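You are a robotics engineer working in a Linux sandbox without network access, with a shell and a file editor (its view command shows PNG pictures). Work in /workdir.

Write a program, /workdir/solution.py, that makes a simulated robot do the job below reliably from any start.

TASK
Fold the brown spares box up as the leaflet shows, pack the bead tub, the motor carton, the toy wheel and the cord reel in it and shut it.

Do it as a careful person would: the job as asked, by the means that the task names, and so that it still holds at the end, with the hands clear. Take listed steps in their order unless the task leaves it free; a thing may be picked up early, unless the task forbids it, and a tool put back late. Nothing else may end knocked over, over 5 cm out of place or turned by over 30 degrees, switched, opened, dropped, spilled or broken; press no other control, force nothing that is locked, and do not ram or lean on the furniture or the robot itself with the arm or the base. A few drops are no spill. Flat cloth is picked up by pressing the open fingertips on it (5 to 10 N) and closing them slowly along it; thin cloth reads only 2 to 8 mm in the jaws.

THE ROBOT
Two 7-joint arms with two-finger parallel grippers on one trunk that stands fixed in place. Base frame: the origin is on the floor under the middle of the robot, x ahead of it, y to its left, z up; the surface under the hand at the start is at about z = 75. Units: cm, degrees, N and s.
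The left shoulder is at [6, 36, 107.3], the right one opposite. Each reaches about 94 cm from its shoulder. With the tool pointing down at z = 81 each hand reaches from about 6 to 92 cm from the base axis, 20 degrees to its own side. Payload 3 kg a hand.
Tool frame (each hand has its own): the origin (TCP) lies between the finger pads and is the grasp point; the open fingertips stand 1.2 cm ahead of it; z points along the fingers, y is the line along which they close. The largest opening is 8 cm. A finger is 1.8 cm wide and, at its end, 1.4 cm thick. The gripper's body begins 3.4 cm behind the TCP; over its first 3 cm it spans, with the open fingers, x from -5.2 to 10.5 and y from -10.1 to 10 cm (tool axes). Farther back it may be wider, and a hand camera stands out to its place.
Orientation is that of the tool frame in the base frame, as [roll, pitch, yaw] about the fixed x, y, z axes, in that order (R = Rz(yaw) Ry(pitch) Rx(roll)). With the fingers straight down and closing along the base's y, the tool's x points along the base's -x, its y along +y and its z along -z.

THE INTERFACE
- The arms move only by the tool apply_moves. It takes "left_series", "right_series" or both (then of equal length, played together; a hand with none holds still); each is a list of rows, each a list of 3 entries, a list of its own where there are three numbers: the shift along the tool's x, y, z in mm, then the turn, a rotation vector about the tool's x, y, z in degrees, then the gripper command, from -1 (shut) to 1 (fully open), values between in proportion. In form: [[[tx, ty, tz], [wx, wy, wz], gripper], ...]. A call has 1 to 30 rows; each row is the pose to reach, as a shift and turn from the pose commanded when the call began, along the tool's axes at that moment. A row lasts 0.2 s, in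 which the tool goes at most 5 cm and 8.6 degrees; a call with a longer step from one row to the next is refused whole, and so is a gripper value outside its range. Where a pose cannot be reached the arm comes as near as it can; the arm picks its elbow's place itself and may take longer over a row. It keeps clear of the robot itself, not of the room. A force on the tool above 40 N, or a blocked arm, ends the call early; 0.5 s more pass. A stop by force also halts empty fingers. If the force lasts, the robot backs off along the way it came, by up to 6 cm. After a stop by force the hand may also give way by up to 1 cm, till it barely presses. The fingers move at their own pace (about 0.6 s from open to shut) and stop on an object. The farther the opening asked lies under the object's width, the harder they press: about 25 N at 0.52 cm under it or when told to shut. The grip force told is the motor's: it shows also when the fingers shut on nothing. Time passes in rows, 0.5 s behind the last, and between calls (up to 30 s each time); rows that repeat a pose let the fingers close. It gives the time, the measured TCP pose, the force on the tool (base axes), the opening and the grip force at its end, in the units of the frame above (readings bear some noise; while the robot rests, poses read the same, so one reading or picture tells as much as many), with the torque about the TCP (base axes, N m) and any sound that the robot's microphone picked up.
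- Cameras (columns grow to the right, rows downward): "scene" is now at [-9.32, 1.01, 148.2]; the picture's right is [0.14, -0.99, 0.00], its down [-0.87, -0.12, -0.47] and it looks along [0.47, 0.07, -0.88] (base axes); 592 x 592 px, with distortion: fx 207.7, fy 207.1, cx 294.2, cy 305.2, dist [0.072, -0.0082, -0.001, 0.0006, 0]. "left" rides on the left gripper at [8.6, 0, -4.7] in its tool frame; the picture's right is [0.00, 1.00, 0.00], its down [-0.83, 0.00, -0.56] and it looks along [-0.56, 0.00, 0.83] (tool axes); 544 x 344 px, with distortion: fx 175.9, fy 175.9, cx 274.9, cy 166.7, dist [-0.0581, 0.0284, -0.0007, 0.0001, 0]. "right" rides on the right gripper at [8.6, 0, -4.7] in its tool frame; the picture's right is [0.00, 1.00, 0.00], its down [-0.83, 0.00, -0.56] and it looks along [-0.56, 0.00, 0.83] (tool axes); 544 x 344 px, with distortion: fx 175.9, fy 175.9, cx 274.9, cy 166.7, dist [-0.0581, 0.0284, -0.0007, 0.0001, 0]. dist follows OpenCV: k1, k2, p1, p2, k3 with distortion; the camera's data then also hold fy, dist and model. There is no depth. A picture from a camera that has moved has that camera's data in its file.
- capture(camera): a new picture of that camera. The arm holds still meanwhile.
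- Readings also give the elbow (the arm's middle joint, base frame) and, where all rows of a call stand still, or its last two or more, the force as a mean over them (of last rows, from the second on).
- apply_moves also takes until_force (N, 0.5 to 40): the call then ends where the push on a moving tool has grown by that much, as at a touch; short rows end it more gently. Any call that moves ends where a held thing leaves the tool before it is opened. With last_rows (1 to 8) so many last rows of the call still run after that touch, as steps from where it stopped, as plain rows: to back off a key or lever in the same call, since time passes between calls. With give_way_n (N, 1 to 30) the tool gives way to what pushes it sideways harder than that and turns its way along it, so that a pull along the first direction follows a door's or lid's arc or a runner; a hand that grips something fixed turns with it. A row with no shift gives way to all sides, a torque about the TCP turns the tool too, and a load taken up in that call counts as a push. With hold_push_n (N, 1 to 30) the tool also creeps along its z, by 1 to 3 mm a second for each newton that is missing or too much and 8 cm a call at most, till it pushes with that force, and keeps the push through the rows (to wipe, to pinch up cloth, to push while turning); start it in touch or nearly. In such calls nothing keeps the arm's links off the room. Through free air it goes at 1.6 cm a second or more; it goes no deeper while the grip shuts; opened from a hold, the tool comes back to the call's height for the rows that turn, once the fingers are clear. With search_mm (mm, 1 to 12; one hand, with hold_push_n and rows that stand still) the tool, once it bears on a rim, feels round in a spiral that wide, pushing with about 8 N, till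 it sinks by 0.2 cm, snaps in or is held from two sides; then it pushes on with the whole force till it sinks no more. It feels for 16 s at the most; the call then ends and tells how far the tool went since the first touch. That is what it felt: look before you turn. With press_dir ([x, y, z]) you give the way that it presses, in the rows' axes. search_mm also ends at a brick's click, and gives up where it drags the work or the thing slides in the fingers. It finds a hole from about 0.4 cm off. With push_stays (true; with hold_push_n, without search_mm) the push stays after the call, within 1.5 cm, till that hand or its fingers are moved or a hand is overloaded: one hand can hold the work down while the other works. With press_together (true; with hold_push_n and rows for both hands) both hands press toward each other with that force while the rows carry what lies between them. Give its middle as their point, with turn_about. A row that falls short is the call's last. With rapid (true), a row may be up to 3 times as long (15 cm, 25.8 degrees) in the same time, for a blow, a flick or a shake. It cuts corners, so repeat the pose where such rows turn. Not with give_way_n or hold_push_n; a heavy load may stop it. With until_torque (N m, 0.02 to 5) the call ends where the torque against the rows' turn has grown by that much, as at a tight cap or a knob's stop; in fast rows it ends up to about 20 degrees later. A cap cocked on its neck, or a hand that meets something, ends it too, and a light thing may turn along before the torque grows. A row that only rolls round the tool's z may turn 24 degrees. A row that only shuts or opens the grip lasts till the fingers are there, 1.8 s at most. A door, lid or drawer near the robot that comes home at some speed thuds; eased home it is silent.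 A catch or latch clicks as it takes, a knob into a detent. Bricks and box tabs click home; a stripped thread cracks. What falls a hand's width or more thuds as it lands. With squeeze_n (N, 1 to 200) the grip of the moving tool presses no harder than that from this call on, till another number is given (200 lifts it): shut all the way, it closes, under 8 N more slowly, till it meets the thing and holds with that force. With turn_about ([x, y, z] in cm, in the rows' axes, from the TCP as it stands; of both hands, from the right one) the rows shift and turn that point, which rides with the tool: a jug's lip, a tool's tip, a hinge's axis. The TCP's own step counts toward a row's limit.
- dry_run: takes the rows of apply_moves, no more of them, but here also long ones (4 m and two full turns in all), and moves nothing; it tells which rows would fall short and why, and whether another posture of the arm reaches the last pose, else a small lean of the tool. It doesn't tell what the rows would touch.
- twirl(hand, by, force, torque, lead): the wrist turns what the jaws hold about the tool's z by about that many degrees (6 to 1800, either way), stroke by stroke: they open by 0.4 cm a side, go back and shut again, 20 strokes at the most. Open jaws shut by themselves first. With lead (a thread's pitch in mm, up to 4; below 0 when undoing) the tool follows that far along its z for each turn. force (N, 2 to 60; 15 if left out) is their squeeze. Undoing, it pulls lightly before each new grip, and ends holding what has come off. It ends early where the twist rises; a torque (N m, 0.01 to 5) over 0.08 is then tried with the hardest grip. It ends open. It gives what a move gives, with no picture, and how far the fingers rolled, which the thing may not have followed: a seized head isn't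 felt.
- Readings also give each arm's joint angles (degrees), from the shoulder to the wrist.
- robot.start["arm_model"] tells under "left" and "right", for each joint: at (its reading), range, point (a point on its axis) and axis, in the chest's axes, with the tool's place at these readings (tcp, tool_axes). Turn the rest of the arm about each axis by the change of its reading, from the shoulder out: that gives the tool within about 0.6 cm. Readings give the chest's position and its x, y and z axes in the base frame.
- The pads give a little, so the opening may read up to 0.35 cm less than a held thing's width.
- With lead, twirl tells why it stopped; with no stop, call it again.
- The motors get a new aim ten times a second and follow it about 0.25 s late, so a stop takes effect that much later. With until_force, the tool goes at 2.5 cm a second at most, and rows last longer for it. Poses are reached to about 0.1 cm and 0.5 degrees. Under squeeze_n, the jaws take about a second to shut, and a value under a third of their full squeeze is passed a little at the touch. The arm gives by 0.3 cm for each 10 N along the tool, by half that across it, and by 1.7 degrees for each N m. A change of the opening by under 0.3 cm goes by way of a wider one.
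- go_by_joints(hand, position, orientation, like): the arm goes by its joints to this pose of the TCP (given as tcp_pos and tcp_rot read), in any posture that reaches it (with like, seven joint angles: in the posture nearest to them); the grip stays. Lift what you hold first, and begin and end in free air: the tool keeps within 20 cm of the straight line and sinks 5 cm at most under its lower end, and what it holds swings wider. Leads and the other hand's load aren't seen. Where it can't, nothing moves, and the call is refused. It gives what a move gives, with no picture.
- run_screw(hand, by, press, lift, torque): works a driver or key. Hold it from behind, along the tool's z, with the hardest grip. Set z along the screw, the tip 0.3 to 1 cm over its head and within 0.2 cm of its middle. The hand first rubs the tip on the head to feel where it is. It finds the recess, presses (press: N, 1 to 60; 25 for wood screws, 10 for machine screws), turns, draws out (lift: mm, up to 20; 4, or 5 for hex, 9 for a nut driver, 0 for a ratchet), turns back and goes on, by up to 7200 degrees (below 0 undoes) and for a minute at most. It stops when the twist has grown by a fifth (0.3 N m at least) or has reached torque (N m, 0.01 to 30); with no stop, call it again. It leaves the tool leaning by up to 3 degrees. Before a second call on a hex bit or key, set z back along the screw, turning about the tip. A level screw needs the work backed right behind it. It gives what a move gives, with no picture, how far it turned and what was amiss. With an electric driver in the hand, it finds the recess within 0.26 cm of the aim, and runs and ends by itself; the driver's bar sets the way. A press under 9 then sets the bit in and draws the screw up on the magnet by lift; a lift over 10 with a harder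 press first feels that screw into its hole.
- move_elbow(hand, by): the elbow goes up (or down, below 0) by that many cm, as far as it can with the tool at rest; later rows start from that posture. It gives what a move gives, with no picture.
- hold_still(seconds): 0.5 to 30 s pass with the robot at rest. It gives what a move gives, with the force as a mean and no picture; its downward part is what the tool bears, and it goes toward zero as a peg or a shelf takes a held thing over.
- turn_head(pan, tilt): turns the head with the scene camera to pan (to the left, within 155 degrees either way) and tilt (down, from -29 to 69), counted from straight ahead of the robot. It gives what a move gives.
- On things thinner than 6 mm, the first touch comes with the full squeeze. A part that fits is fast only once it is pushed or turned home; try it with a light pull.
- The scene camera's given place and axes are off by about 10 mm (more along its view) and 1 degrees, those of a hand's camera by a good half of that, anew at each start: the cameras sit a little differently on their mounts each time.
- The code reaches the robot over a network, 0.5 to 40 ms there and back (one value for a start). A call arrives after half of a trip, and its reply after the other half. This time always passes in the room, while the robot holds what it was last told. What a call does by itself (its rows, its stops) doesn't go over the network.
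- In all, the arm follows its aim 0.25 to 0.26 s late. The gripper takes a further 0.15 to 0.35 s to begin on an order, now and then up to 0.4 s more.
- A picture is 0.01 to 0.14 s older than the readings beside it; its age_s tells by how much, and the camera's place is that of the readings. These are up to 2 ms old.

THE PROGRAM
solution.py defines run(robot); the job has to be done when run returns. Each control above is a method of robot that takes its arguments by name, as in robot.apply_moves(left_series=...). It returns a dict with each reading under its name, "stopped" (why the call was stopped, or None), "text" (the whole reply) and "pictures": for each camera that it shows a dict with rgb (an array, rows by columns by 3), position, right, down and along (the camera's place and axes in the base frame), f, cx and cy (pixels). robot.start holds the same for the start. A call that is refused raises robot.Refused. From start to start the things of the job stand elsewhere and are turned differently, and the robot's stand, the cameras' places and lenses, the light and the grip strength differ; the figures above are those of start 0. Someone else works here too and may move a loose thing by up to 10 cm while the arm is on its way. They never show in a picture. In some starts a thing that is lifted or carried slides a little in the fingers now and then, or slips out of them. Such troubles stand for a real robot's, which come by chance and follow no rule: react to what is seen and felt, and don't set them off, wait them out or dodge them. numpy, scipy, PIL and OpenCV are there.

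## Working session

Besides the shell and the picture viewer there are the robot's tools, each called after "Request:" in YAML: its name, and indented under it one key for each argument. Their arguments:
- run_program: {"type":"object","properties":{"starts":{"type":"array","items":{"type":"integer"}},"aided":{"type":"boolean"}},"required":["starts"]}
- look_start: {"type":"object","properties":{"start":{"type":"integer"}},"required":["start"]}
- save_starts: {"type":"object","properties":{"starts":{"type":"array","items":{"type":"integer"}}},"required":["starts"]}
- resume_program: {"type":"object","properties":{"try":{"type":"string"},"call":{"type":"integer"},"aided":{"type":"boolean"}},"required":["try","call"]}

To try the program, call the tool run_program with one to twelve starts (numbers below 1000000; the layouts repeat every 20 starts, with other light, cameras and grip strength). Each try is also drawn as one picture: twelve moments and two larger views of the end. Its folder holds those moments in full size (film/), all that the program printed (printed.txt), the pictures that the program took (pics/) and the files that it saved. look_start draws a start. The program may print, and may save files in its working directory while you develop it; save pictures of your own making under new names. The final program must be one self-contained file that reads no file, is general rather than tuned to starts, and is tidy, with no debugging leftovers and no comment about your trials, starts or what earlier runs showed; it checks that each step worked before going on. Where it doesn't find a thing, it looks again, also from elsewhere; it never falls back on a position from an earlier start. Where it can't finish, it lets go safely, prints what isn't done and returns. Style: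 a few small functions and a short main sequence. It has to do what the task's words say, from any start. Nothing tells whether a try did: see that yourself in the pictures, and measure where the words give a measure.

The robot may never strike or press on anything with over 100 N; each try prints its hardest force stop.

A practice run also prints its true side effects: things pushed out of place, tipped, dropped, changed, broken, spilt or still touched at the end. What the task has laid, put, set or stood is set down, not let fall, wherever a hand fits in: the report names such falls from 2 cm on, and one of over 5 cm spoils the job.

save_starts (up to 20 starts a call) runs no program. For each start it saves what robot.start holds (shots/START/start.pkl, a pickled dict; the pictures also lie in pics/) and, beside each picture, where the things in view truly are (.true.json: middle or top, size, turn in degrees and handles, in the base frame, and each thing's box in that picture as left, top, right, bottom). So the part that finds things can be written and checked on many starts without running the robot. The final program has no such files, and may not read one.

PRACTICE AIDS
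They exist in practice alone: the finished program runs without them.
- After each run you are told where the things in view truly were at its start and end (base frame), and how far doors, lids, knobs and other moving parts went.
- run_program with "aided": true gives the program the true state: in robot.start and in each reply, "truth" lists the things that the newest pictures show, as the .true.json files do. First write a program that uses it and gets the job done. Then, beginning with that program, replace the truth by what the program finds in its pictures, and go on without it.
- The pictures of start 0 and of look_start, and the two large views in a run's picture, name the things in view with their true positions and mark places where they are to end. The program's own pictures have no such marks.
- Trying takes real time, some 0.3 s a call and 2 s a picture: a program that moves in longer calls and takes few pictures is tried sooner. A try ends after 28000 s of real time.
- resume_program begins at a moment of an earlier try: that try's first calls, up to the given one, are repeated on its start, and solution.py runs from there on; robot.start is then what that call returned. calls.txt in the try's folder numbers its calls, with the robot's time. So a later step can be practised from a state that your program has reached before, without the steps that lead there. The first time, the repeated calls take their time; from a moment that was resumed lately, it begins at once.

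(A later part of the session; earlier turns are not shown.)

```bash
cd /workdir && ls && wc -l src/*.py && cat src/a_head.py src/d_arms.py
```

```text
base.py
build.py
core.py
dbg.py
e1.py
e2.py
e3.py
e4.py
e5.py
e6.py
edge0.py
edges.json
geo.py
k1.py
k2.py
kin.py
lg.sh
lib.py
m.py
pics
poses.json
runs
shots
show.py
solution.py
src
src_076
start0
steps.py
steps_old.py
t1.py
t2.py
t3.py
t4.py
t5.py
t6.py
t7.py
t8.py
v
  134 src/a_head.py
  170 src/b_vision.py
   50 src/c_things.py
  173 src/d_arms.py
  390 src/e_fold.py
  177 src/f_pack.py
   57 src/g_main.py
 1151 total
"""Fold the spares box as its leaflet shows, pack the four things in it and shut it.

Box frame: origin on the bench under the middle of the floor, v toward the lid, u across
(toward the robot while the lid points sideways). Units are cm and degrees.
"""
import re
from contextlib import suppress

import cv2
import numpy as np
from scipy.optimize import least_squares
from scipy.spatial.transform import Rotation

U, V, UP = np.eye(3)
HANDS = {'left': 1, 'right': -1}
BENCH = 75.0
CARD = 0.3


class Stuck(Exception):
    """A step did not work."""


def vec(*values):
    return np.array(values if len(values) > 1 else values[0], float)


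def sin(degrees):
    return np.sin(np.radians(degrees))


def cos(degrees):
    return np.cos(np.radians(degrees))


def rot(axis, degrees):
    cross = np.cross(np.eye(3), axis)
    return np.eye(3) + sin(degrees) * cross + (1 - cos(degrees)) * cross @ cross


def frame(z, x):
    """Tool axes with the fingers along z and the camera toward x."""
    y = np.cross(z, x) / np.linalg.norm(np.cross(z, x))
    return np.column_stack([np.cross(y, z), y, z])


def span(first, last, step=6):
    return np.linspace(first, last, int(abs(last - first) / step) + 2)


def expect(condition, trouble):
    if not condition:
        raise Stuck(trouble)


# ---------------------------------------------------------------- the box

def both_halves(*corners):
    return [(-u, v) for u, v in corners[::-1]] + list(corners)


def die_cut():
    """name: (parent, point on the crease, direction away from it, outline), in the flat."""
    panels = {
        'floor': (None, None, None, both_halves((8.65, -8.15), (8.65, 8.17))),
        'front': ('floor', (0, -8.15), -V, both_halves((8.5, -8.15), (8.5, -13.45))),
        'top': ('front', (0, -13.45), -V, both_halves((8.35, -13.45), (8.35, -14.12))),
        'inner': ('top', (0, -14.12), -V, both_halves((8.35, -14.12), (8.05, -19.25))),
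        'back': ('floor', (0, 8.17), V, both_halves((8.5, 8.17), (8.5, 13.47))),
        'lid': ('back', (0, 13.47), V, both_halves((8.2, 13.47), (8.2, 28.78))),
        'flap': ('lid', (0, 28.78), V, both_halves((7.7, 28.78), (6.5, 33.15)))}
    for s in (1, -1):
        side = [(8.65, -7.82), (13.95, -7.82), (13.95, 7.82), (8.65, 7.82)]
        ear = [(8.8, 7.82), (13.75, 7.82), (13.75, 11.9), (12.8, 13.8), (8.8, 13.8)]
        wing = [(8.2, 13.9), (9.9, 14.9), (11.3, 16.5), (12.6, 18.9), (12.6, 26.3), (8.2, 28)]
        panels['side', s] = ('floor', (8.65 * s, 0), s * U, [(u * s, v) for u, v in side])
        panels['wing', s] = ('lid', (8.2 * s, 0), s * U, [(u * s, v) for u, v in wing])
        for e in (1, -1):
            panels['ear', s, e] = (('side', s), (0, 7.82 * e), e * V,
                                   [(u * s, v * e) for u, v in ear])
    return panels


PANELS = die_cut()


class Box:
    """Place and crease angles of the box; side is 1 with the lid to the robot's right."""

    def __init__(self, x, y, yaw, side, folds=None):
        self.x, self.y, self.yaw, self.side = x, y, yaw, side
        self.folds = {name: 0.0 for name in PANELS} | (folds or {})
        self.origin = vec(x, y, BENCH)
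        self.axes = rot(UP, yaw) @ np.diag([-1.0, -side, 1.0])
        self.front_hand, self.lid_hand = list(HANDS)[::side]

    def at(self, x, y, yaw):
        return Box(x, y, yaw, self.side, self.folds)

    def toward(self, goal, share):
        here, there = vec(self.x, self.y, self.yaw), vec(goal.x, goal.y, goal.yaw)
        return self.at(*here + share * (there - here))

    def folded(self, folds):
        return Box(self.x, self.y, self.yaw, self.side, self.folds | folds)

    def point(self, *uvz):
        return self.origin + vec(*uvz) @ self.axes.T

    def local(self, point):
        return (point - self.origin) @ self.axes

    def tool(self, point, z, x, opening=None):
        """Waypoint for a hand from its place and axes in the box frame."""
        return self.point(point), frame(self.axes @ z, self.axes @ x), opening

    def panel_frames(self):
        """For each panel the turn and shift that take flat points to the base frame."""
        frames = {}
        for name, (parent, crease, away, _) in PANELS.items():
            if parent is None:
                frames[name] = self.axes, self.origin
                continue
            axes, shift = frames[parent]
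            pivot, turn = vec(*crease, CARD / 2), rot(np.cross(away, UP), self.folds[name])
            frames[name] = axes @ turn, shift + axes @ (pivot - turn @ pivot)
        return frames

    def place(self, flat_points):
        """Base-frame positions of {panel: points in the flat}, in one array."""
        frames = self.panel_frames()
        return np.vstack([points @ frames[name][0].T + frames[name][1]
                          for name, points in flat_points.items()])



# ---------------------------------------------------------------- moving

class Arms:
    """Both hands. A waypoint is (point, tool axes, opening); None keeps what was there."""

    def __init__(self, robot):
        self.robot, self.readings = robot, dict(robot.start)
        self.aim = {hand: (*self.pose(hand), self.width(hand)) for hand in HANDS}
        self.tints, self.mounts = {}, {hand: np.zeros(6) for hand in HANDS}
        self.bench_edge, self.heard = None, ''

    def pose(self, hand):
        turn = Rotation.from_euler('xyz', self.readings[hand + '_tcp_rot'], degrees=True)
        return vec(self.readings[hand + '_tcp_pos']), turn.as_matrix()

    def width(self, hand):
        return min(self.readings[hand + '_width'], 8)

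    def force(self, hand):
        return vec(self.readings[hand + '_ft_force'])

    def note(self, reply, touching=()):
        """Take in a reply; after a stop the aims are where the hands stand."""
        self.readings.update(reply)
        self.heard += reply['text'].partition('heard:')[2].partition('\n')[0]
        if reply['stopped']:
            for hand in HANDS if 'measured one' in reply['text'] else touching:
                self.aim[hand] = *self.pose(hand), self.aim[hand][2]
        return reply['stopped']

    def rows(self, paths, speed, turn):
        """The paths cut into steps of 0.2 s, each a waypoint for every hand that moves."""
        rows = [{hand: self.aim[hand] for hand in paths}]
        for goals in zip(*paths.values()):
            legs = {}
            for hand, goal in zip(paths, goals):
                start = rows[-1][hand]
                point, axes, opening = (a if b is None else b for a, b in zip(start, goal))
                swing = Rotation.from_matrix(start[1].T @ axes).as_rotvec(degrees=True)
                legs[hand] = start, point - start[0], swing, opening
            seconds = max(max(np.linalg.norm(shift) / speed, np.linalg.norm(swing) / turn)
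                          for _, shift, swing, _ in legs.values())
            for k in np.linspace(0, 1, int(seconds / 0.2) + 2)[1:]:
                rows.append({hand: (start[0] + k * shift, start[1] @ Rotation.from_rotvec(
                    k * swing, degrees=True).as_matrix(), opening)
                    for hand, (start, shift, swing, opening) in legs.items()})
        return rows[1:]

    def relative(self, hand, waypoint):
        (origin, axes, _), (point, new_axes, opening) = self.aim[hand], waypoint
        swing = Rotation.from_matrix(axes.T @ new_axes).as_rotvec(degrees=True)
        return [((point - origin) @ axes * 10).tolist(), swing.tolist(), float(opening / 4 - 1)]

    def move(self, paths, speed=20, turn=42, load=False, exact=True, **options):
        """Follow {hand: waypoints}. True if a touch, or the loss of a load, ended it early."""
        rows = self.rows(paths, speed, turn)
        while rows:
            batch = rows[:30]
            series = {f'{hand}_series': [self.relative(hand, row[hand]) for row in batch]
                      for hand in paths}
            self.aim.update(batch[-1])
            stopped = self.note(self.robot.apply_moves(**series, **options), paths)
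            if stopped and 'left the tool' in stopped and not load:
                row = int(re.search(r'row (\d+)', stopped)[1])
                return self.move({hand: [r[hand] for r in rows[min(row, len(rows) - 1):]]
                                  for hand in paths}, speed, turn, load, exact, **options)
            if stopped:
                expect('limit' not in stopped and 'blocked' not in stopped, 'a hand met something')
                return True
            for hand in paths:
                self.check_arrival(hand, exact)
            rows = rows[30:]
        return False

    def check_arrival(self, hand, exact):
        (point, axes), (aim_point, aim_axes, opening) = self.pose(hand), self.aim[hand]
        short = np.linalg.norm(point - aim_point) - 0.04 * np.linalg.norm(self.force(hand))
        if short > 0.8 or np.degrees(Rotation.from_matrix(axes.T @ aim_axes).magnitude()) > 7:
            self.aim[hand] = point, axes, opening
            expect(not exact, f'the {hand} arm did not reach its pose')

    def go(self, hand, *path, **options):
        return self.move({hand: path}, **options)

    def shift(self, hand, by, **options):
        return self.go(hand, (self.aim[hand][0] + by, None, None), **options)

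    def grip(self, hand, opening, newtons=200):
        self.go(hand, (None, None, opening), squeeze_n=newtons)

    def wait(self, seconds):
        self.note(self.robot.hold_still(seconds=seconds))

    def station(self, places, opening=8):
        """Take {hand: (point, camera direction)} fingers down, in the arms' natural posture."""
        self.move({hand: [(point, None, opening)] for hand, (point, _) in places.items()},
                  speed=24, exact=False)
        for hand, (point, camera) in places.items():
            axes = frame(-UP, camera)
            self.note(self.robot.go_by_joints(
                hand=hand, position=point.tolist(), like=[0, 0, 0, 130, 0, 50, 0],
                orientation=Rotation.from_matrix(axes).as_euler('xyz', degrees=True).tolist()))
            self.aim[hand] = point, axes, opening

    def rise(self, height, hands=HANDS):
        """Straight up to at least that height over the bench."""
        points = {hand: self.aim[hand][0] for hand in hands}
        self.move({hand: [(np.maximum(point, (-np.inf, -np.inf, BENCH + height)), None, None)]
                   for hand, point in points.items()}, exact=False)

    def look(self, hands=HANDS):
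        views = []
        for hand in hands:
            picture = self.robot.capture(camera=hand)['pictures'][hand]
            views.append(View(picture, hand, self.tints.get(hand)))
            views[-1].mount, self.tints[hand] = self.mounts[hand], views[-1].bench_tint
        return views


def overlook(arms, middle, height=26, apart=18):
    """A picture from each hand, the two side by side over that point."""
    arms.rise(height - 4)
    arms.station({hand: (vec(middle[0], middle[1] + s * apart, BENCH + height), -U)
                  for hand, s in HANDS.items()})
    return arms.look()


def survey(arms):
    """Find the blank and the bench's edge, and learn how the hand cameras sit."""
    for x in (38, 46, 32):
        views = overlook(arms, (x, 0), 37, 22)
        box = find_blank(views)
        middle = box.point(0, 6, 0)
        views += overlook(arms, middle - 3 * U)
        arms.move({hand: [(middle + (-5, 17 * s, 19), frame(-UP, rot(UP, -85 * s) @ -U), None)]
                   for hand, s in HANDS.items()})
        views += arms.look()
        box, share = fit(views, box, calibrate=True)
        if share > 0.55:
            arms.mounts = {view.hand: view.mount for view in views}
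            arms.bench_edge = find_edge(views[-2:])
            return box
    raise Stuck('the flat box was not found')


def locate(arms, box, loose=()):
    """The box with its present place and crease angles, and the pictures that show it."""
    doubts = {name: 12 if name in loose else 3 for name in PANELS if name != 'floor'}
    for height in (26, 34, 30):
        views = overlook(arms, box.point(0, 6, 0) - 2 * U, height)
        found, share = fit(views, box, doubts)
        if share < 0.6:
            rough = search(views, box, 12, 1, np.arange(-90, 91, 6))
            found, share = max((found, share), fit(views, rough, doubts), key=lambda f: f[1])
        if share > 0.4:
            return found, views
    raise Stuck('the box was not found again')


def let_go(arms):
    """Set down what a hand carries, open the fingers and draw both hands back and up."""
    for hand in HANDS:
        point, axes = arms.pose(hand)
        with suppress(Stuck):
            if arms.width(hand) > 2.5 and arms.readings[hand + '_gripper_force'] > 3:
                arms.go(hand, (vec(*point[:2], BENCH + 1.5), None, None), until_force=3)
        with suppress(Stuck):
            arms.grip(hand, min(arms.width(hand) + 2, 8))
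            arms.shift(hand, -5 * axes[:, 2], speed=5)
    with suppress(Stuck):
        arms.rise(22)
```

```bash
cd /workdir && cat src/e_fold.py
```

```text
# ---------------------------------------------------------------- folding

def fingertips(box, point, out, lean, camera, opening=None):
    """Fingers side by side across `out`, the hand leaning that way, their lowest edge at point."""
    z, face = -out * sin(lean) - UP * cos(lean), -out * cos(lean) + UP * sin(lean)
    return box.tool(vec(point) - 1.2 * z + 0.9 * np.sign(lean) * face, z, camera * out, opening)


def levering(box, crease, out, length, angle, lean, overlap=1.3):
    """The fingers' flank under the free edge of a panel that stands at that angle."""
    z, face = -out * sin(lean) - UP * cos(lean), -out * cos(lean) + UP * sin(lean)
    along, normal = out * cos(angle) + UP * sin(angle), -out * sin(angle) + UP * cos(angle)
    tips = vec(crease) + (UP - normal) * CARD / 2
    if angle <= 90 - lean:
        tips += length * along + overlap * z - 0.9 * face
    else:
        reach = length - overlap + np.interp(angle, (90, 140), (0, 0.18))
        tips += reach * along - 0.9 * face * np.sign(face @ normal)
    return box.tool(tips - 1.2 * z, z, -out)


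def rolled(box, point, out, roll, opening, offset):
    """Fingers closing along `out` and rolled toward it; point lies offset from their tips' middle."""
    z, across = out * sin(roll) - UP * cos(roll), out * cos(roll) + UP * sin(roll)
    return box.tool(vec(point) - 1.2 * z - offset * across, z, U, opening)


def moved(waypoint, by):
    return waypoint[0] + by, *waypoint[1:]


def hold_down(arms, hand, waypoint, newtons):
    arms.go(hand, moved(waypoint, 5 * UP), moved(waypoint, 0.6 * UP), speed=15)
    arms.go(hand, moved(waypoint, -0.03 * newtons * UP), speed=1.2)
    expect(arms.force(hand)[2] > 4, 'the card is not under the holding hand')


def expect_card(arms, hand, what):
    expect(0.12 < arms.width(hand) < 1.5, f'the {what} is not between the fingers')


def at_edge(arms, box):
    """The place at which one side of the blank juts out over the bench's edge."""
    return box.at(arms.bench_edge + 10.85, 6 * box.side, 0)


def lay_at_edge(arms, box):
    """Slide the blank to the edge between both hands."""
    goal = at_edge(arms, box)
    for _ in range(5):
        if abs(box.x - goal.x) < 0.6 and abs(box.y - goal.y) < 3 and abs(box.yaw) < 3:
            return box
        near, far = list(HANDS)[::1 if box.yaw < 0 else -1]

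        def cage(place, z, gap):
            return {hand: [place.tool((s * (14.87 + gap), 4, z + 1.2), -UP, U, 8)]
                    for hand, s in ((near, 1), (far, -1))}

        arms.move(cage(box, 14, 1.5))
        arms.move(cage(box, 1, 1.5))
        arms.move(cage(box, 0.15, 1.2), speed=2)
        arms.move(cage(box, 0.15, -0.06), speed=2)
        for k in span(0, 1, 0.15)[1:]:
            arms.move(cage(box.toward(goal, k), 0.15, -0.06), speed=6, turn=20)
        arms.move(cage(goal, 0.6, 1), speed=3)
        box, _ = locate(arms, goal)
    raise Stuck('the flat box could not be slid to the edge')


def raise_near_side(arms, box):
    """Tilt the blank to start the far side's crease, then fold the near side up."""
    box = lay_at_edge(arms, box)
    holder, folder = box.front_hand, box.lid_hand
    side = lambda angle: levering(box, (8.65, 2, 0), U, 5.32, angle, 32)
    tilt = lambda angle: levering(box, (-8.65, 2, 0), U, 22.62, angle, np.interp(box.x, (42, 56), (32, 40)))
    arms.move({holder: [fingertips(box, (-14, -4, 12), -V, 0, 1), fingertips(box, (-11.5, -4, 8), -U, 10, 1)],
               folder: [fingertips(box, (17, 2, 12), V, 0, 1), fingertips(box, (17, 2, 6), U, 32, -1)]})
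    arms.go(folder, moved(side(-2), 2 * box.axes @ U), side(-2), speed=8)
    hold_down(arms, holder, fingertips(box, (-11.5, -4, CARD), -U, 10, 1, 4.4), 22)
    arms.go(folder, *map(tilt, span(0, 44, 3)), speed=12)
    arms.go(folder, *map(tilt, span(42, 0, 3)), side(-2), speed=15)
    arms.shift(holder, 4 * UP, speed=6)
    hold_down(arms, holder, fingertips(box, (-7, 0, CARD), -U, 10, 1, 8), 22)
    arms.go(folder, *map(side, span(0, 90)), speed=8)
    arms.go(folder, *map(side, span(90, 153, 2)), speed=3)
    arms.wait(15)
    arms.go(folder, *map(side, span(153, 70)), speed=10)
    return box


def raise_far_side(arms, box):
    """Fold the far side up against a hand behind the near one, then push the box onto the bench."""
    folder, stop = box.front_hand, box.lid_hand
    side = lambda angle: levering(box, (-8.65, 0, 0), -U, 5.32, angle, 10,
                                  np.interp(angle, (12, 25), (0.7, 1.3)))
    behind = lambda u, z: fingertips(box, (u, 3, z), U, 21, 1)
    ready = moved(side(12), -box.axes @ U)
    arms.move({stop: [behind(14, 10), behind(14, CARD), behind(10.6, 0.12)],
               folder: [moved(ready, 10 * UP), moved(ready, 1.5 * UP), ready]}, speed=12)
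    arms.go(folder, *map(side, span(12, 130)), speed=8)
    arms.go(folder, *map(side, span(132, 150, 2)))
    arms.wait(15)
    arms.go(folder, *map(side, span(150, 70)), speed=10)
    arms.shift(folder, box.axes @ (-1, -4, 12))
    arms.go(stop, behind(3.6, CARD), speed=6)
    arms.shift(stop, 3 * box.axes @ U)
    return box.at(*box.point(-6.8, 0, 0)[:2], box.yaw)


def fold_ears(arms, box, end):
    """Swing both ears at one end inward."""
    folder, holder = (box.front_hand, box.lid_hand)[::-end]
    rest = lambda z: fingertips(box, (0, 20 if end < 0 else -17, z), -end * V, 0, 1, 8)
    arms.move({folder: [fingertips(box, (0, 14 * end, 14), end * V, 0, 1)], holder: [rest(8)]})
    hold_down(arms, holder, rest(CARD), 14)
    for s in [s for s in (-end, end) if box.folds['ear', s, end] < 75]:
        def ear(angle, z=4.3, aside=0, opening=None):
            along = end * V * cos(angle) - s * U * sin(angle)
            return box.tool(vec(s * (8.65 + aside), end * 7.82, z) + 4.6 * along, -UP, along, opening)

        start = max(box.folds['ear', s, end], 0)
        arms.go(folder, ear(start, 10, 1, 4.5), ear(start, 4.3, 1), ear(start), speed=15)
        arms.grip(folder, 0)
        expect_card(arms, folder, 'ear')
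        arms.go(folder, *map(ear, span(start, 135, 8)))
        box.folds['ear', s, end] = 68
        arms.go(folder, *map(ear, span(135, 152, 2)))
        arms.wait(6)
        expect_card(arms, folder, 'ear')
        box.folds['ear', s, end] = 88
        arms.go(folder, *map(ear, span(152, 88, 8)))
        arms.grip(folder, 3)
        arms.go(folder, ear(88, 10))


def fold_front_ears(arms, box):
    fold_ears(arms, box, -1)


def fold_back_ears(arms, box):
    fold_ears(arms, box, 1)


def raise_front(arms, box):
    """Lift the box by its near side, get a fingertip under the front panel and stand it up."""
    folder, holder = box.front_hand, box.lid_hand
    wall = lambda aside, z, opening=None: box.tool((8.65 + aside, 2, z), -UP, V, opening)
    front = lambda angle: levering(box, (1, -8.15, 0), -V, 11.05, angle, 38)
    low = lambda v, z=CARD: fingertips(box, (1, v, z), -V, 38, -1, 0)
    arms.move({holder: [wall(1, 10, 4.5)], folder: [fingertips(box, (1, -20, 10), U, 0, 1, 0)]})
    arms.move({holder: [wall(0.3, 10), wall(0.3, 2.8), wall(0, 2.8)],
               folder: [low(-24, 6), low(-23), low(-23)]}, speed=15)
    arms.grip(holder, 0)
    expect_card(arms, holder, 'side wall')
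    arms.go(holder, wall(0, 9), speed=8)
    arms.go(folder, low(-19.5), speed=6)
    arms.move({folder: [front(14), front(20)], holder: [wall(0, 6), wall(0, 2.6)]}, speed=5)
    arms.go(folder, *map(front, span(20, 90)), speed=10)
    arms.go(folder, *map(front, span(90, 30)), speed=12)
    arms.shift(folder, -4 * box.axes @ V)
    arms.grip(holder, 4.5)


def forward(angle):
    """Direction of a front panel that is folded up by that angle in all."""
    return -V * cos(angle) + UP * sin(angle)


def inner_crease(front, top):
    return vec(0, -8.15, CARD / 2) + 5.3 * forward(front) + 0.67 * forward(front + top)


def crease_inner_wall(arms, box):
    """Pinch the inner wall and bend it over, so that it will roll at its own creases."""
    hand = box.front_hand
    under = lambda angle, reach: rolled(
        box, vec(0, -8.15, CARD / 2) + reach * forward(angle), -V, -25, 3, 1.5)
    pinch = lambda front, top, angle, reach=3.2: box.tool(
        inner_crease(front, top) + reach * forward(angle), -forward(angle), U)
    lid = fingertips(box, (0, 22, CARD), V, 15, 1, 8)
    arms.move({hand: [moved(under(33, 9.3), box.axes @ by) for by in ((0, -3, 6), (0, -1, 0))],
               box.lid_hand: [moved(lid, 10 * UP)] * 2})
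    hold_down(arms, box.lid_hand, lid, 15)
    arms.go(hand, under(33, 10), under(45, 9.6), under(55, 9), pinch(65, 0, 65), speed=8)
    arms.grip(hand, 0)
    expect_card(arms, hand, 'inner wall')
    arms.go(hand, *[pinch(np.interp(a, (65, 100), (65, 35)), np.interp(a, (65, 80), (0, 12)), a)
                    for a in span(65, 135, 5)], speed=6, turn=25)
    arms.wait(4)
    arms.go(hand, *[pinch(40, 4, a) for a in span(130, 90, 5)])
    arms.grip(hand, 4.3)
    arms.go(hand, pinch(40, 4, 90, 8))


def seat_tabs(arms, box):
    """With the double wall loosely between the fingers, press on its top till the tabs click."""
    hand, z = box.front_hand, 2.0
    seat = lambda z, roll=0: box.tool((0, -7.82, z), -UP * cos(roll) - V * sin(roll), U, 0)
    arms.heard = ''
    arms.go(hand, *[seat(3)] * 6, seat(2.4), speed=1.5, squeeze_n=9)
    for roll in (0, 2, 4, 6, 8, 8, 4, 8, 2, 6, 9, 6):
        arms.go(hand, seat(z, roll), speed=1, turn=8, squeeze_n=4)
        if 'click' in arms.heard:
            break
        z -= min(0.25, 0.03 * (34 - arms.force(hand)[2]))
    arms.go(hand, seat(2.6), speed=3)
    arms.grip(hand, 3)
    expect('click' in arms.heard, 'the tabs did not click')


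def roll_front(arms, box):
    """Roll the inner wall over the ears and lock it."""
    hand, gap = box.front_hand, 4.3

    def tuck(angle):
        front, top = np.interp(angle, (85, 160), (40, 90)), np.interp(angle, (85, 160, 200, 265), (3, 8, 13, 70))
        roll, normal = np.interp(angle, (190, 240), (-20, 0)), forward(angle - 90)
        point = inner_crease(front, top) + 3.5 * forward(angle) + normal * CARD / 2
        if angle < 200:
            point += 0.7 * abs(normal @ forward(roll)) * normal
            return rolled(box, point, -V, roll, gap, -gap / 2 - 0.7)
        opening = min(gap, (point[1] + 8.35) / cos(roll))
        return rolled(box, point, -V, roll, opening, -opening / 2)

    crease_inner_wall(arms, box)
    arms.go(hand, *[moved(tuck(85), box.axes @ (0, -2, z)) for z in (5, 0)], speed=15)
    arms.go(hand, *map(tuck, span(85, 265, 4)), speed=5)
    arms.shift(box.lid_hand, 3 * UP)
    seat_tabs(arms, box)


def front_wall(box, z=3.4, opening=None, pitch=0):
    """The grip on the finished front wall, with the tray pitched about that wall's foot."""
    turn = rot(U, pitch)
    return box.tool(vec(0, -8.3, 0) + turn @ (0, 0.48, z), turn @ -UP, U, opening)


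def grasp_front_wall(arms, box):
    arms.go(box.front_hand, front_wall(box, 11, 3.5), front_wall(box), speed=15)
    arms.grip(box.front_hand, 0, 10)
    expect_card(arms, box.front_hand, 'front wall')


def raise_back(arms, box):
    """Tip the tray, get a fingertip under the lid and stand it up with the back wall."""
    holder, folder = box.front_hand, box.lid_hand
    low = lambda v, z=CARD: fingertips(box, (0, v, z), V, 38, -1, 0)
    back = lambda angle: levering(box, (0, 8.17, 0), V, 24.9, angle, 38, 2)
    arms.go(folder, fingertips(box, (0, 28, 10), U, 0, 1, 0), low(36, 8), low(35.5))
    grasp_front_wall(arms, box)
    arms.go(holder, front_wall(box, pitch=13))
    arms.go(folder, low(31.5), speed=8)
    arms.move({holder: [front_wall(box)], folder: [back(8)]}, speed=6)
    arms.go(folder, *map(back, span(8, 108)), speed=14)
    arms.wait(5)
    arms.go(folder, *map(back, span(108, 35)), speed=14)
    arms.shift(folder, box.axes @ (0, 4, 3))
    arms.go(folder, fingertips(box, (0, 34, 26), U, 0, 1, 6))
    arms.grip(holder, 3)


def lid_axes(slope):
    """Along the lid and out of its inner face."""
    return V * cos(slope) + UP * sin(slope), -V * sin(slope) + UP * cos(slope)


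def fold_flap(arms, box):
    hand = box.lid_hand

    def flap(angle, reach, aside=0, opening=None, slope=35):
        along, inward = lid_axes(slope)
        way = lambda a: along * cos(a) + inward * sin(a)
        crease = vec(0, 8.17, CARD / 2) + 20.55 * along
        return box.tool(crease + reach * way(angle) + aside * way(angle + 90), -way(angle), U, opening)

    grasp_front_wall(arms, box)
    arms.go(hand, box.tool((0, 28, 28), -UP, U), flap(45, 5, -3.6, 8, 56), flap(45, 1.3, -3.6, 8, 52))
    arms.go(hand, *[flap(45, 1.3, -3.6, 8, slope) for slope in span(52, 35)], speed=8)
    arms.go(hand, *[flap(45, 1.5, -w / 2, w) for w in span(7.2, 0, 0.5)], *[flap(45, 1.6)] * 4)
    expect_card(arms, hand, 'flap')
    arms.go(hand, *[flap(angle, 1.6) for angle in span(45, 110)])
    arms.go(hand, *[flap(angle, 1.6, slope=38) for angle in span(110, 55)])
    arms.go(hand, *[flap(55, 1.6, slope=slope) for slope in [*span(38, 70), *span(70, 48)]], speed=14)
    arms.grip(hand, 3)
    arms.grip(box.front_hand, 3)
    arms.go(hand, flap(55, 9, slope=48))


def turn_box(arms, box, goal):
    """Slide the box round by a side wall."""
    hand = box.lid_hand
    wall = lambda place, z, opening=None: place.tool((8.65, -1.5, z), -UP, V, opening)
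    arms.station({box.front_hand: (vec(goal.x - 4, 34 * box.side, BENCH + 32), -U)})
    arms.go(hand, wall(box, 26, 3), wall(box, 4.5), speed=15)
    arms.grip(hand, 0)
    expect_card(arms, hand, 'side wall')
    arms.go(hand, *[wall(box.toward(goal, k), 4.7) for k in span(0, 1, 0.15)], wall(goal, 4.5),
            speed=10, turn=30)
    expect_card(arms, hand, 'side wall')
    arms.grip(hand, 2.5)
    return goal


def turn_lid_to_robot(arms, box):
    return turn_box(arms, box, box.at(max(arms.bench_edge + 11, 48), 0, -90 * box.side))


def turn_lid_aside(arms, box):
    return turn_box(arms, box, box.at(arms.bench_edge + 15, 0, 0))


def wing(box, s, angle, reach, aside=0, opening=None, slope=47):
    """Fingers pointing at a wing's crease from that angle."""
    along, inward = lid_axes(slope)
    way = lambda a: s * U * cos(a) + inward * sin(a)
    crease = vec(s * 8.2, 8.17, CARD / 2) + 15 * along
    return box.tool(crease + reach * way(angle) + aside * way(angle + 90), -way(angle), along, opening)


def jaws(box, s, reach, upper, gap, angle=-2):
    """Open fingers at a wing's crease, the upper one's face that far above the wing's line."""
    return wing(box, s, angle, reach + 1.2, upper - gap / 2, gap)


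def fold_wing(arms, box, hand, s):
    """Swing the pinched wing in, then take it with the lid between the jaws and press it flat."""
    arms.go(hand, *[wing(box, s, angle, 1.6) for angle in [*span(28, 112), *span(112, 50)]])
    arms.go(hand, *[jaws(box, s, 0.4, 1.7, 3.4, 50)] * 4, jaws(box, s, 7, 1.7, 3.4, 50), speed=12)
    arms.go(hand, jaws(box, s, 9, 1.5, 4.2, 30), jaws(box, s, 5, 0.5, 4.2))
    arms.go(hand, *[jaws(box, s, *step) for step in (
        (2.4, 0.5, 4.2), (1.5, 1.4, 4.2), (0.2, 2.2, 4.2), (-1, 2.3, 4.2), (-2.5, 2, 3.6))], speed=3)
    arms.go(hand, *[(jaws(box, s, -2.5, 2 - 1.6 * k, 3.6 - 2.8 * k)[0], None, 0)
                    for k in (0, 0, 0.25, 0.5, 0.75, 1, 1, 1)], squeeze_n=20)
    expect(0.42 < arms.width(hand) < 1, 'a wing is not folded flat between the fingers')
    arms.wait(1.5)
    arms.go(hand, *[jaws(box, s, -2.5, 1.6, 2)] * 3, jaws(box, s, -4.4, 1.6, 2), speed=3, squeeze_n=200)


def fold_wings(arms, box):
    """Pinch both wings and fold them one by one, while the other hand steadies the lid."""
    hands = {1: box.front_hand, -1: box.lid_hand}
    both = lambda path, **options: arms.move({hand: path(s) for s, hand in hands.items()}, **options)
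    slope = box.folds['back'] + box.folds['lid'] * 2 / 3 - 2
    arms.station({hand: (box.point(s * 24, 10, 26), -U) for s, hand in hands.items()})
    both(lambda s: [wing(box, s, 45, reach, -3.6, 8, slope + 8) for reach in (6, 1.3)])
    both(lambda s: [wing(box, s, 45, 1.3, -3.6, 8, slope)], speed=6)
    both(lambda s: [wing(box, s, 45, 1.5, -w / 2, w, slope) for w in [*span(7.2, 0, 0.5), 0, 0, 0, 0]])
    for hand in HANDS:
        expect_card(arms, hand, 'wing')
    both(lambda s: [wing(box, s, angle, 1.6) for angle in span(45, 28)], speed=6)
    for s, hand in hands.items():
        fold_wing(arms, box, hand, s)
    both(lambda s: [(jaws(box, s, -4.4 + 2 * k, 1.6 + 3.8 * k, 2 + 4.5 * k)[0], None, 6.5)
                    for k in (0, 0.3, 0.6, 1, 1, 1)])
    both(lambda s: [jaws(box, s, 5, 5.4, 6.5), moved(jaws(box, s, 9, 5.4, 6.5), 4 * UP)], speed=8)


def shut_lid(arms, box):
    """Tip the lid over with the wings inside, guide the flap behind the front wall, press down."""
    guide, pusher = box.front_hand, box.lid_hand

    def before(v, z):
        along, camera = V * sin(62) - UP * cos(62), V * cos(62) + UP * sin(62)
        return box.tool(vec(0, v, z) - 1.2 * along - 0.9 * camera, along, camera, 4)

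    def behind(v, z, roll=45, outer=1):
        return rolled(box, (0, v, z), V, -roll, 8, -4 - 1.4 * outer)

    def on_lid(slope, reach):
        along, outward = lid_axes(180 - slope)
        _, v, z = vec(0, 8.17, 5.45) + reach * along - outward * CARD / 2
        return behind(v, z, np.clip(slope, 33, 45), slope > 45)

    low = lambda slope: behind(1.7, 5.6 + 6.5 * sin(slope) / cos(slope), 33, 0)
    arms.station({guide: (box.point(0, -18, 25), box.axes @ V), pusher: (box.point(0, 36, 25), box.axes @ U)})
    arms.move({guide: [before(-13, 12), before(-10, 4.5), before(-8.4, 4.5)],
               pusher: [behind(30, 18), behind(28, 9), behind(26, 9)]}, speed=12)
    arms.go(pusher, behind(12, 9), speed=8)
    jammed = arms.go(pusher, behind(9, 9.6), on_lid(70, 4.8), on_lid(60, 5.4), on_lid(52, 5.9), on_lid(46, 6.2),
                     on_lid(44, 5.6), on_lid(38, 6.4), on_lid(33, 7), low(28), low(23), until_force=20)
    expect(not jammed, 'the wings did not go into the box')
    arms.go(guide, before(-12, 4.5), before(-12, 11), speed=8)
    arms.go(guide, before(-8.5, 11), before(-7.2, 10), before(-6.4, 9.1), before(-5.8, 8.6), speed=3)
    arms.move({guide: [before(-6.4, 7.6)], pusher: [low(11)]}, speed=1.5)
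    arms.go(guide, before(-12, 8.5), speed=5)
    jammed = arms.go(pusher, low(-1.5), speed=1.5, until_force=20)
    expect(not jammed, 'the flap did not go into the box')
    arms.shift(pusher, box.axes @ (0, 2, 3), speed=6)
```

```bash
cd /workdir && cat src/f_pack.py src/g_main.py
```

```text
# ---------------------------------------------------------------- packing

PLACES = {'motor carton': (3.7, -3.2), 'toy wheel': (-3.1, -3.3),
          'bead tub': (3.1, 2.8), 'cord reel': (-3.4, 2.8)}
GRASP = 2.05


def find_things(arms, names):
    """{name: place} on the bench, looking from farther places for those not seen at once."""
    things = {}
    for ahead, apart in ((4, 24), (14, 40), (-4, 36), (6, 52)):
        views = overlook(arms, (arms.bench_edge + ahead, 0), 37, apart)
        seen = {name: spot(views, name) for name in names if name not in things}
        things |= {name: place for name, place in seen.items() if place is not None}
        if len(things) == len(names):
            return things
    raise Stuck('not found: ' + ', '.join(name for name in names if name not in things))


def above(place, z, yaw=None, lean=0, opening=None):
    """Fingers down over a place; at yaw 0 they close along y, with no yaw the hand keeps its axes."""
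    axes = None if yaw is None else rot(UP, yaw) @ rot(V, lean) @ frame(-UP, -U)
    return vec(*place[:2], BENCH + z), axes, opening


def lean_at(place):
    """Close under a shoulder the elbow cannot fold enough, so the hand leans outward there."""
    return np.interp(np.hypot(place[0] - 6, abs(place[1]) - 36), (25, 35), (25, 0))


def distance(point, start, end):
    """From a point to a stretch, on the bench."""
    way = end[:2] - start[:2]
    share = np.clip((point[:2] - start[:2]) @ way / (way @ way + 1e-9), 0, 1)
    return np.linalg.norm(start[:2] + share * way - point[:2])


def grasp_yaw(name, things):
    """Across the carton's short side; for a round thing, wherever the fingers have room."""
    place = things[name]
    if name == 'motor carton':
        return (place[2] + 90) % 180 - 90

    def room(yaw):
        jaws = 4.5 * vec(-sin(yaw), cos(yaw))
        return min([7] + [distance(things[other], place[:2] - jaws, place[:2] + jaws)
                          for other in things if other != name])

    return max((0, 30, -30, 60, -60, 85), key=room)


def hover(arms, hand, name, things):
    """Find the thing from above, close in, and look once more that it still lies there."""
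    arms.rise(16, [hand])
    arms.go(hand, above(things[name][:2] + (6, 0), 16, 0, lean_at(things[name]), 8))
    place = spot(arms.look([hand]), name)
    if place is None or np.linalg.norm((place - things[name])[:2]) > 3:
        return False
    things[name] = place
    arms.go(hand, above(place, 6.5, grasp_yaw(name, things), lean_at(place), THINGS[name][3] + 2.2))
    view, = arms.look([hand])
    top = vec(*place[:2], BENCH + THINGS[name][2]) + np.mgrid[-1:1:5j, -1:1:5j, 0:1].reshape(3, -1).T
    return np.mean(likeness(view, name, view.project(top)) > 0.55) > 0.3


def holds(arms, hand, name):
    return -0.9 < arms.width(hand) - THINGS[name][3] < 0.4


def pick_up(arms, hand, name, things):
    """Grip the thing where it stands. False if it is not between the fingers."""
    if not hover(arms, hand, name, things):
        return False
    if not arms.go(hand, above(things[name], GRASP), until_force=4):
        arms.grip(hand, 0)
        if holds(arms, hand, name):
            return True
    arms.grip(hand, THINGS[name][3] + 2.2)
    return False


def release(arms, hand, name):
    """Open, wipe the fingers down past the thing, and look that it has not risen with them."""
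    for _ in range(3):
        arms.grip(hand, THINGS[name][3] + 0.7)
        arms.go(hand, *[moved(arms.aim[hand], z * UP) for z in (-0.35, -0.35, 0)], speed=2)
        arms.shift(hand, 3.5 * UP, speed=6)
        (point, axes), (view,) = arms.pose(hand), arms.look([hand])
        top = point + (THINGS[name][2] - GRASP) * UP - 0.7 * axes[:, 0]
        if likeness(view, name, view.project(top[None])) < 0.7:
            return
        arms.shift(hand, -3.5 * UP, speed=3)
    raise Stuck(f'the {name} clings to a finger')


def set_down(arms, hand, name, path):
    """Carry the thing along the path, then lower it till it stands, unless it got away."""
    *way, last = path
    arms.go(hand, *way, moved(last, 1.6 * UP), speed=16, load=True)
    if holds(arms, hand, name):
        arms.go(hand, moved(last, -0.2 * UP), speed=1.5, until_force=2.5)
        release(arms, hand, name)
    arms.rise(10, [hand])


def lift(name, things, goal):
    """How high to carry a thing across the bench: no higher than the other things ask."""
    clear = all(distance(things[other], things[name], goal) > 8.5 for other in things if other != name)
    return 1.6 if clear else 4.4


def way_aside(arms, name, things, in_the_way=lambda place: False):
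    """To the nearest free place at the thing's own side of the bench."""
    start, first = things[name][:2], max(arms.bench_edge + 7, 43)
    places = [vec(first + x, np.sign(start[1]) * y) for x in range(0, 17, 2) for y in (49, 53, 57)]
    free = [place for place in places if not in_the_way(place) and all(
        np.linalg.norm(place - things[other][:2]) > 9 for other in things if other != name)]
    expect(free, f'there is no room to put the {name} aside')
    place = min(free, key=lambda place: np.linalg.norm(place - start) + abs(place[1]))
    z = GRASP + lift(name, things, place)
    return [above(start, z), above(place, z), above(place, GRASP)]


def way_into(box, name, things):
    """Over the nearer side wall, high enough for a thing that has slid down in the fingers."""
    (u, v), side = PLACES[name], np.sign(things[name][1]) * box.side
    over = lambda u, v, z: above(box.point(u, v, 0), GRASP + z, box.yaw + 90 * box.side)
    z = lift(name, things, box.point(20 * side, -3, 0))
    return [above(things[name], GRASP + z), over(20 * side, -3, z), over(15.5 * side, -3, 7.6),
            over(u, -3, 7.6), over(u, v, 6.5), over(u, v, CARD)]


def hand_for(place):
    return 'left' if place[1] > 0 else 'right'


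def clear_bench(arms, box):
    """Move the things aside where they lie in the way of the blank or of the folding hands."""
    swept = [box.toward(at_edge(arms, box), k) for k in span(0, 1, 0.1)]

    def in_the_way(place):
        places = [blank.local(vec(*place[:2], BENCH)) for blank in swept]
        return abs(place[1]) < 46 or any(abs(u) < 19 and -24 < v < 38 for u, v, _ in places)

    for _ in range(10):
        things = find_things(arms, THINGS)
        todo = [name for name in things if in_the_way(things[name])]
        if not todo:
            return
        name = max(todo, key=lambda name: abs(things[name][1]))
        hand = hand_for(things[name])
        if pick_up(arms, hand, name, things):
            set_down(arms, hand, name, way_aside(arms, name, things, in_the_way))
    raise Stuck('the things could not be put aside')


def in_tray(box, place):
    return place is not None and abs(box.local(vec(*place[:2], BENCH))).max() < 7.5


def pack(arms, box):
    """Put in one thing after another till all are seen in the tray."""
    for _ in range(12):
        box, views = locate(arms, box)
        unseen = [name for name in PLACES if not in_tray(box, spot(views, name, CARD))]
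        things = find_things(arms, unseen) if unseen else {}
        todo = [name for name in unseen if not in_tray(box, things[name])]
        if not todo:
            return box
        name, hand = todo[0], hand_for(things[todo[0]])
        if pick_up(arms, hand, name, things):
            upright = lean_at(things[name]) < 1
            set_down(arms, hand, name,
                     way_into(box, name, things) if upright else way_aside(arms, name, things))
    raise Stuck('still outside: ' + ', '.join(todo))


# ---------------------------------------------------------------- the job

# Each step, the crease angles that it leaves once the card has sprung back, and their tolerance.
STEPS = [
    (clear_bench, {}, 0),
    (raise_near_side, {('side', 1): 86, ('side', -1): 13}, 8),
    (raise_far_side, {('side', -1): 85}, 10),
    (fold_front_ears, {('ear', 1, -1): 88, ('ear', -1, -1): 88}, 15),
    (fold_back_ears, {('ear', 1, 1): 88, ('ear', -1, 1): 88}, 15),
    (raise_front, {'front': 42}, 12),
    (roll_front, {'front': 90, 'top': 80, 'inner': 100}, 12),
    (raise_back, {'back': 41, 'lid': 7}, 10),
    (fold_flap, {'flap': 54}, 30),
    (turn_lid_to_robot, {}, 0),
    (fold_wings, {('wing', 1): 98, ('wing', -1): 98}, 12),
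    (pack, {}, 0),
    (turn_lid_aside, {}, 0),
    (shut_lid, {'back': 88, 'lid': 91, 'flap': 88}, 6)]


def inspect(arms, box, folds):
    """The box as it is seen to be after a step that should have left these crease angles."""
    found, views = locate(arms, box.folded(folds), folds)
    unmoved = {name: box.folds[name] for name in folds
               if not borne_out(views, found, name, box.folds[name])}
    return locate(arms, found.folded(unmoved), folds)[0] if unmoved else found


def perform(arms, box, step, folds, tolerance):
    """Do a step, look whether it took and repeat it if not. Returns the box as it then is."""
    for _ in range(3):
        try:
            box = inspect(arms, step(arms, box) or box, folds)
            expect(all(abs(box.folds[name] - folds[name]) < tolerance for name in folds),
                   'the card did not stay as it was folded')
            return box
        except Stuck as stuck:
            trouble = stuck
            let_go(arms)
            box, _ = locate(arms, box, folds)
    raise trouble


def run(robot):
    arms, todo = Arms(robot), list(STEPS)
    try:
        box = survey(arms)
        while todo:
            box = perform(arms, box, *todo[0])
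            todo.pop(0)
    except (Stuck, robot.Refused) as trouble:
        with suppress(robot.Refused):
            let_go(arms)
        names = [step.__name__.replace('_', ' ') for step, _, _ in todo]
        print(f'Stopped because {trouble}. Not done:', ', '.join(names))
```

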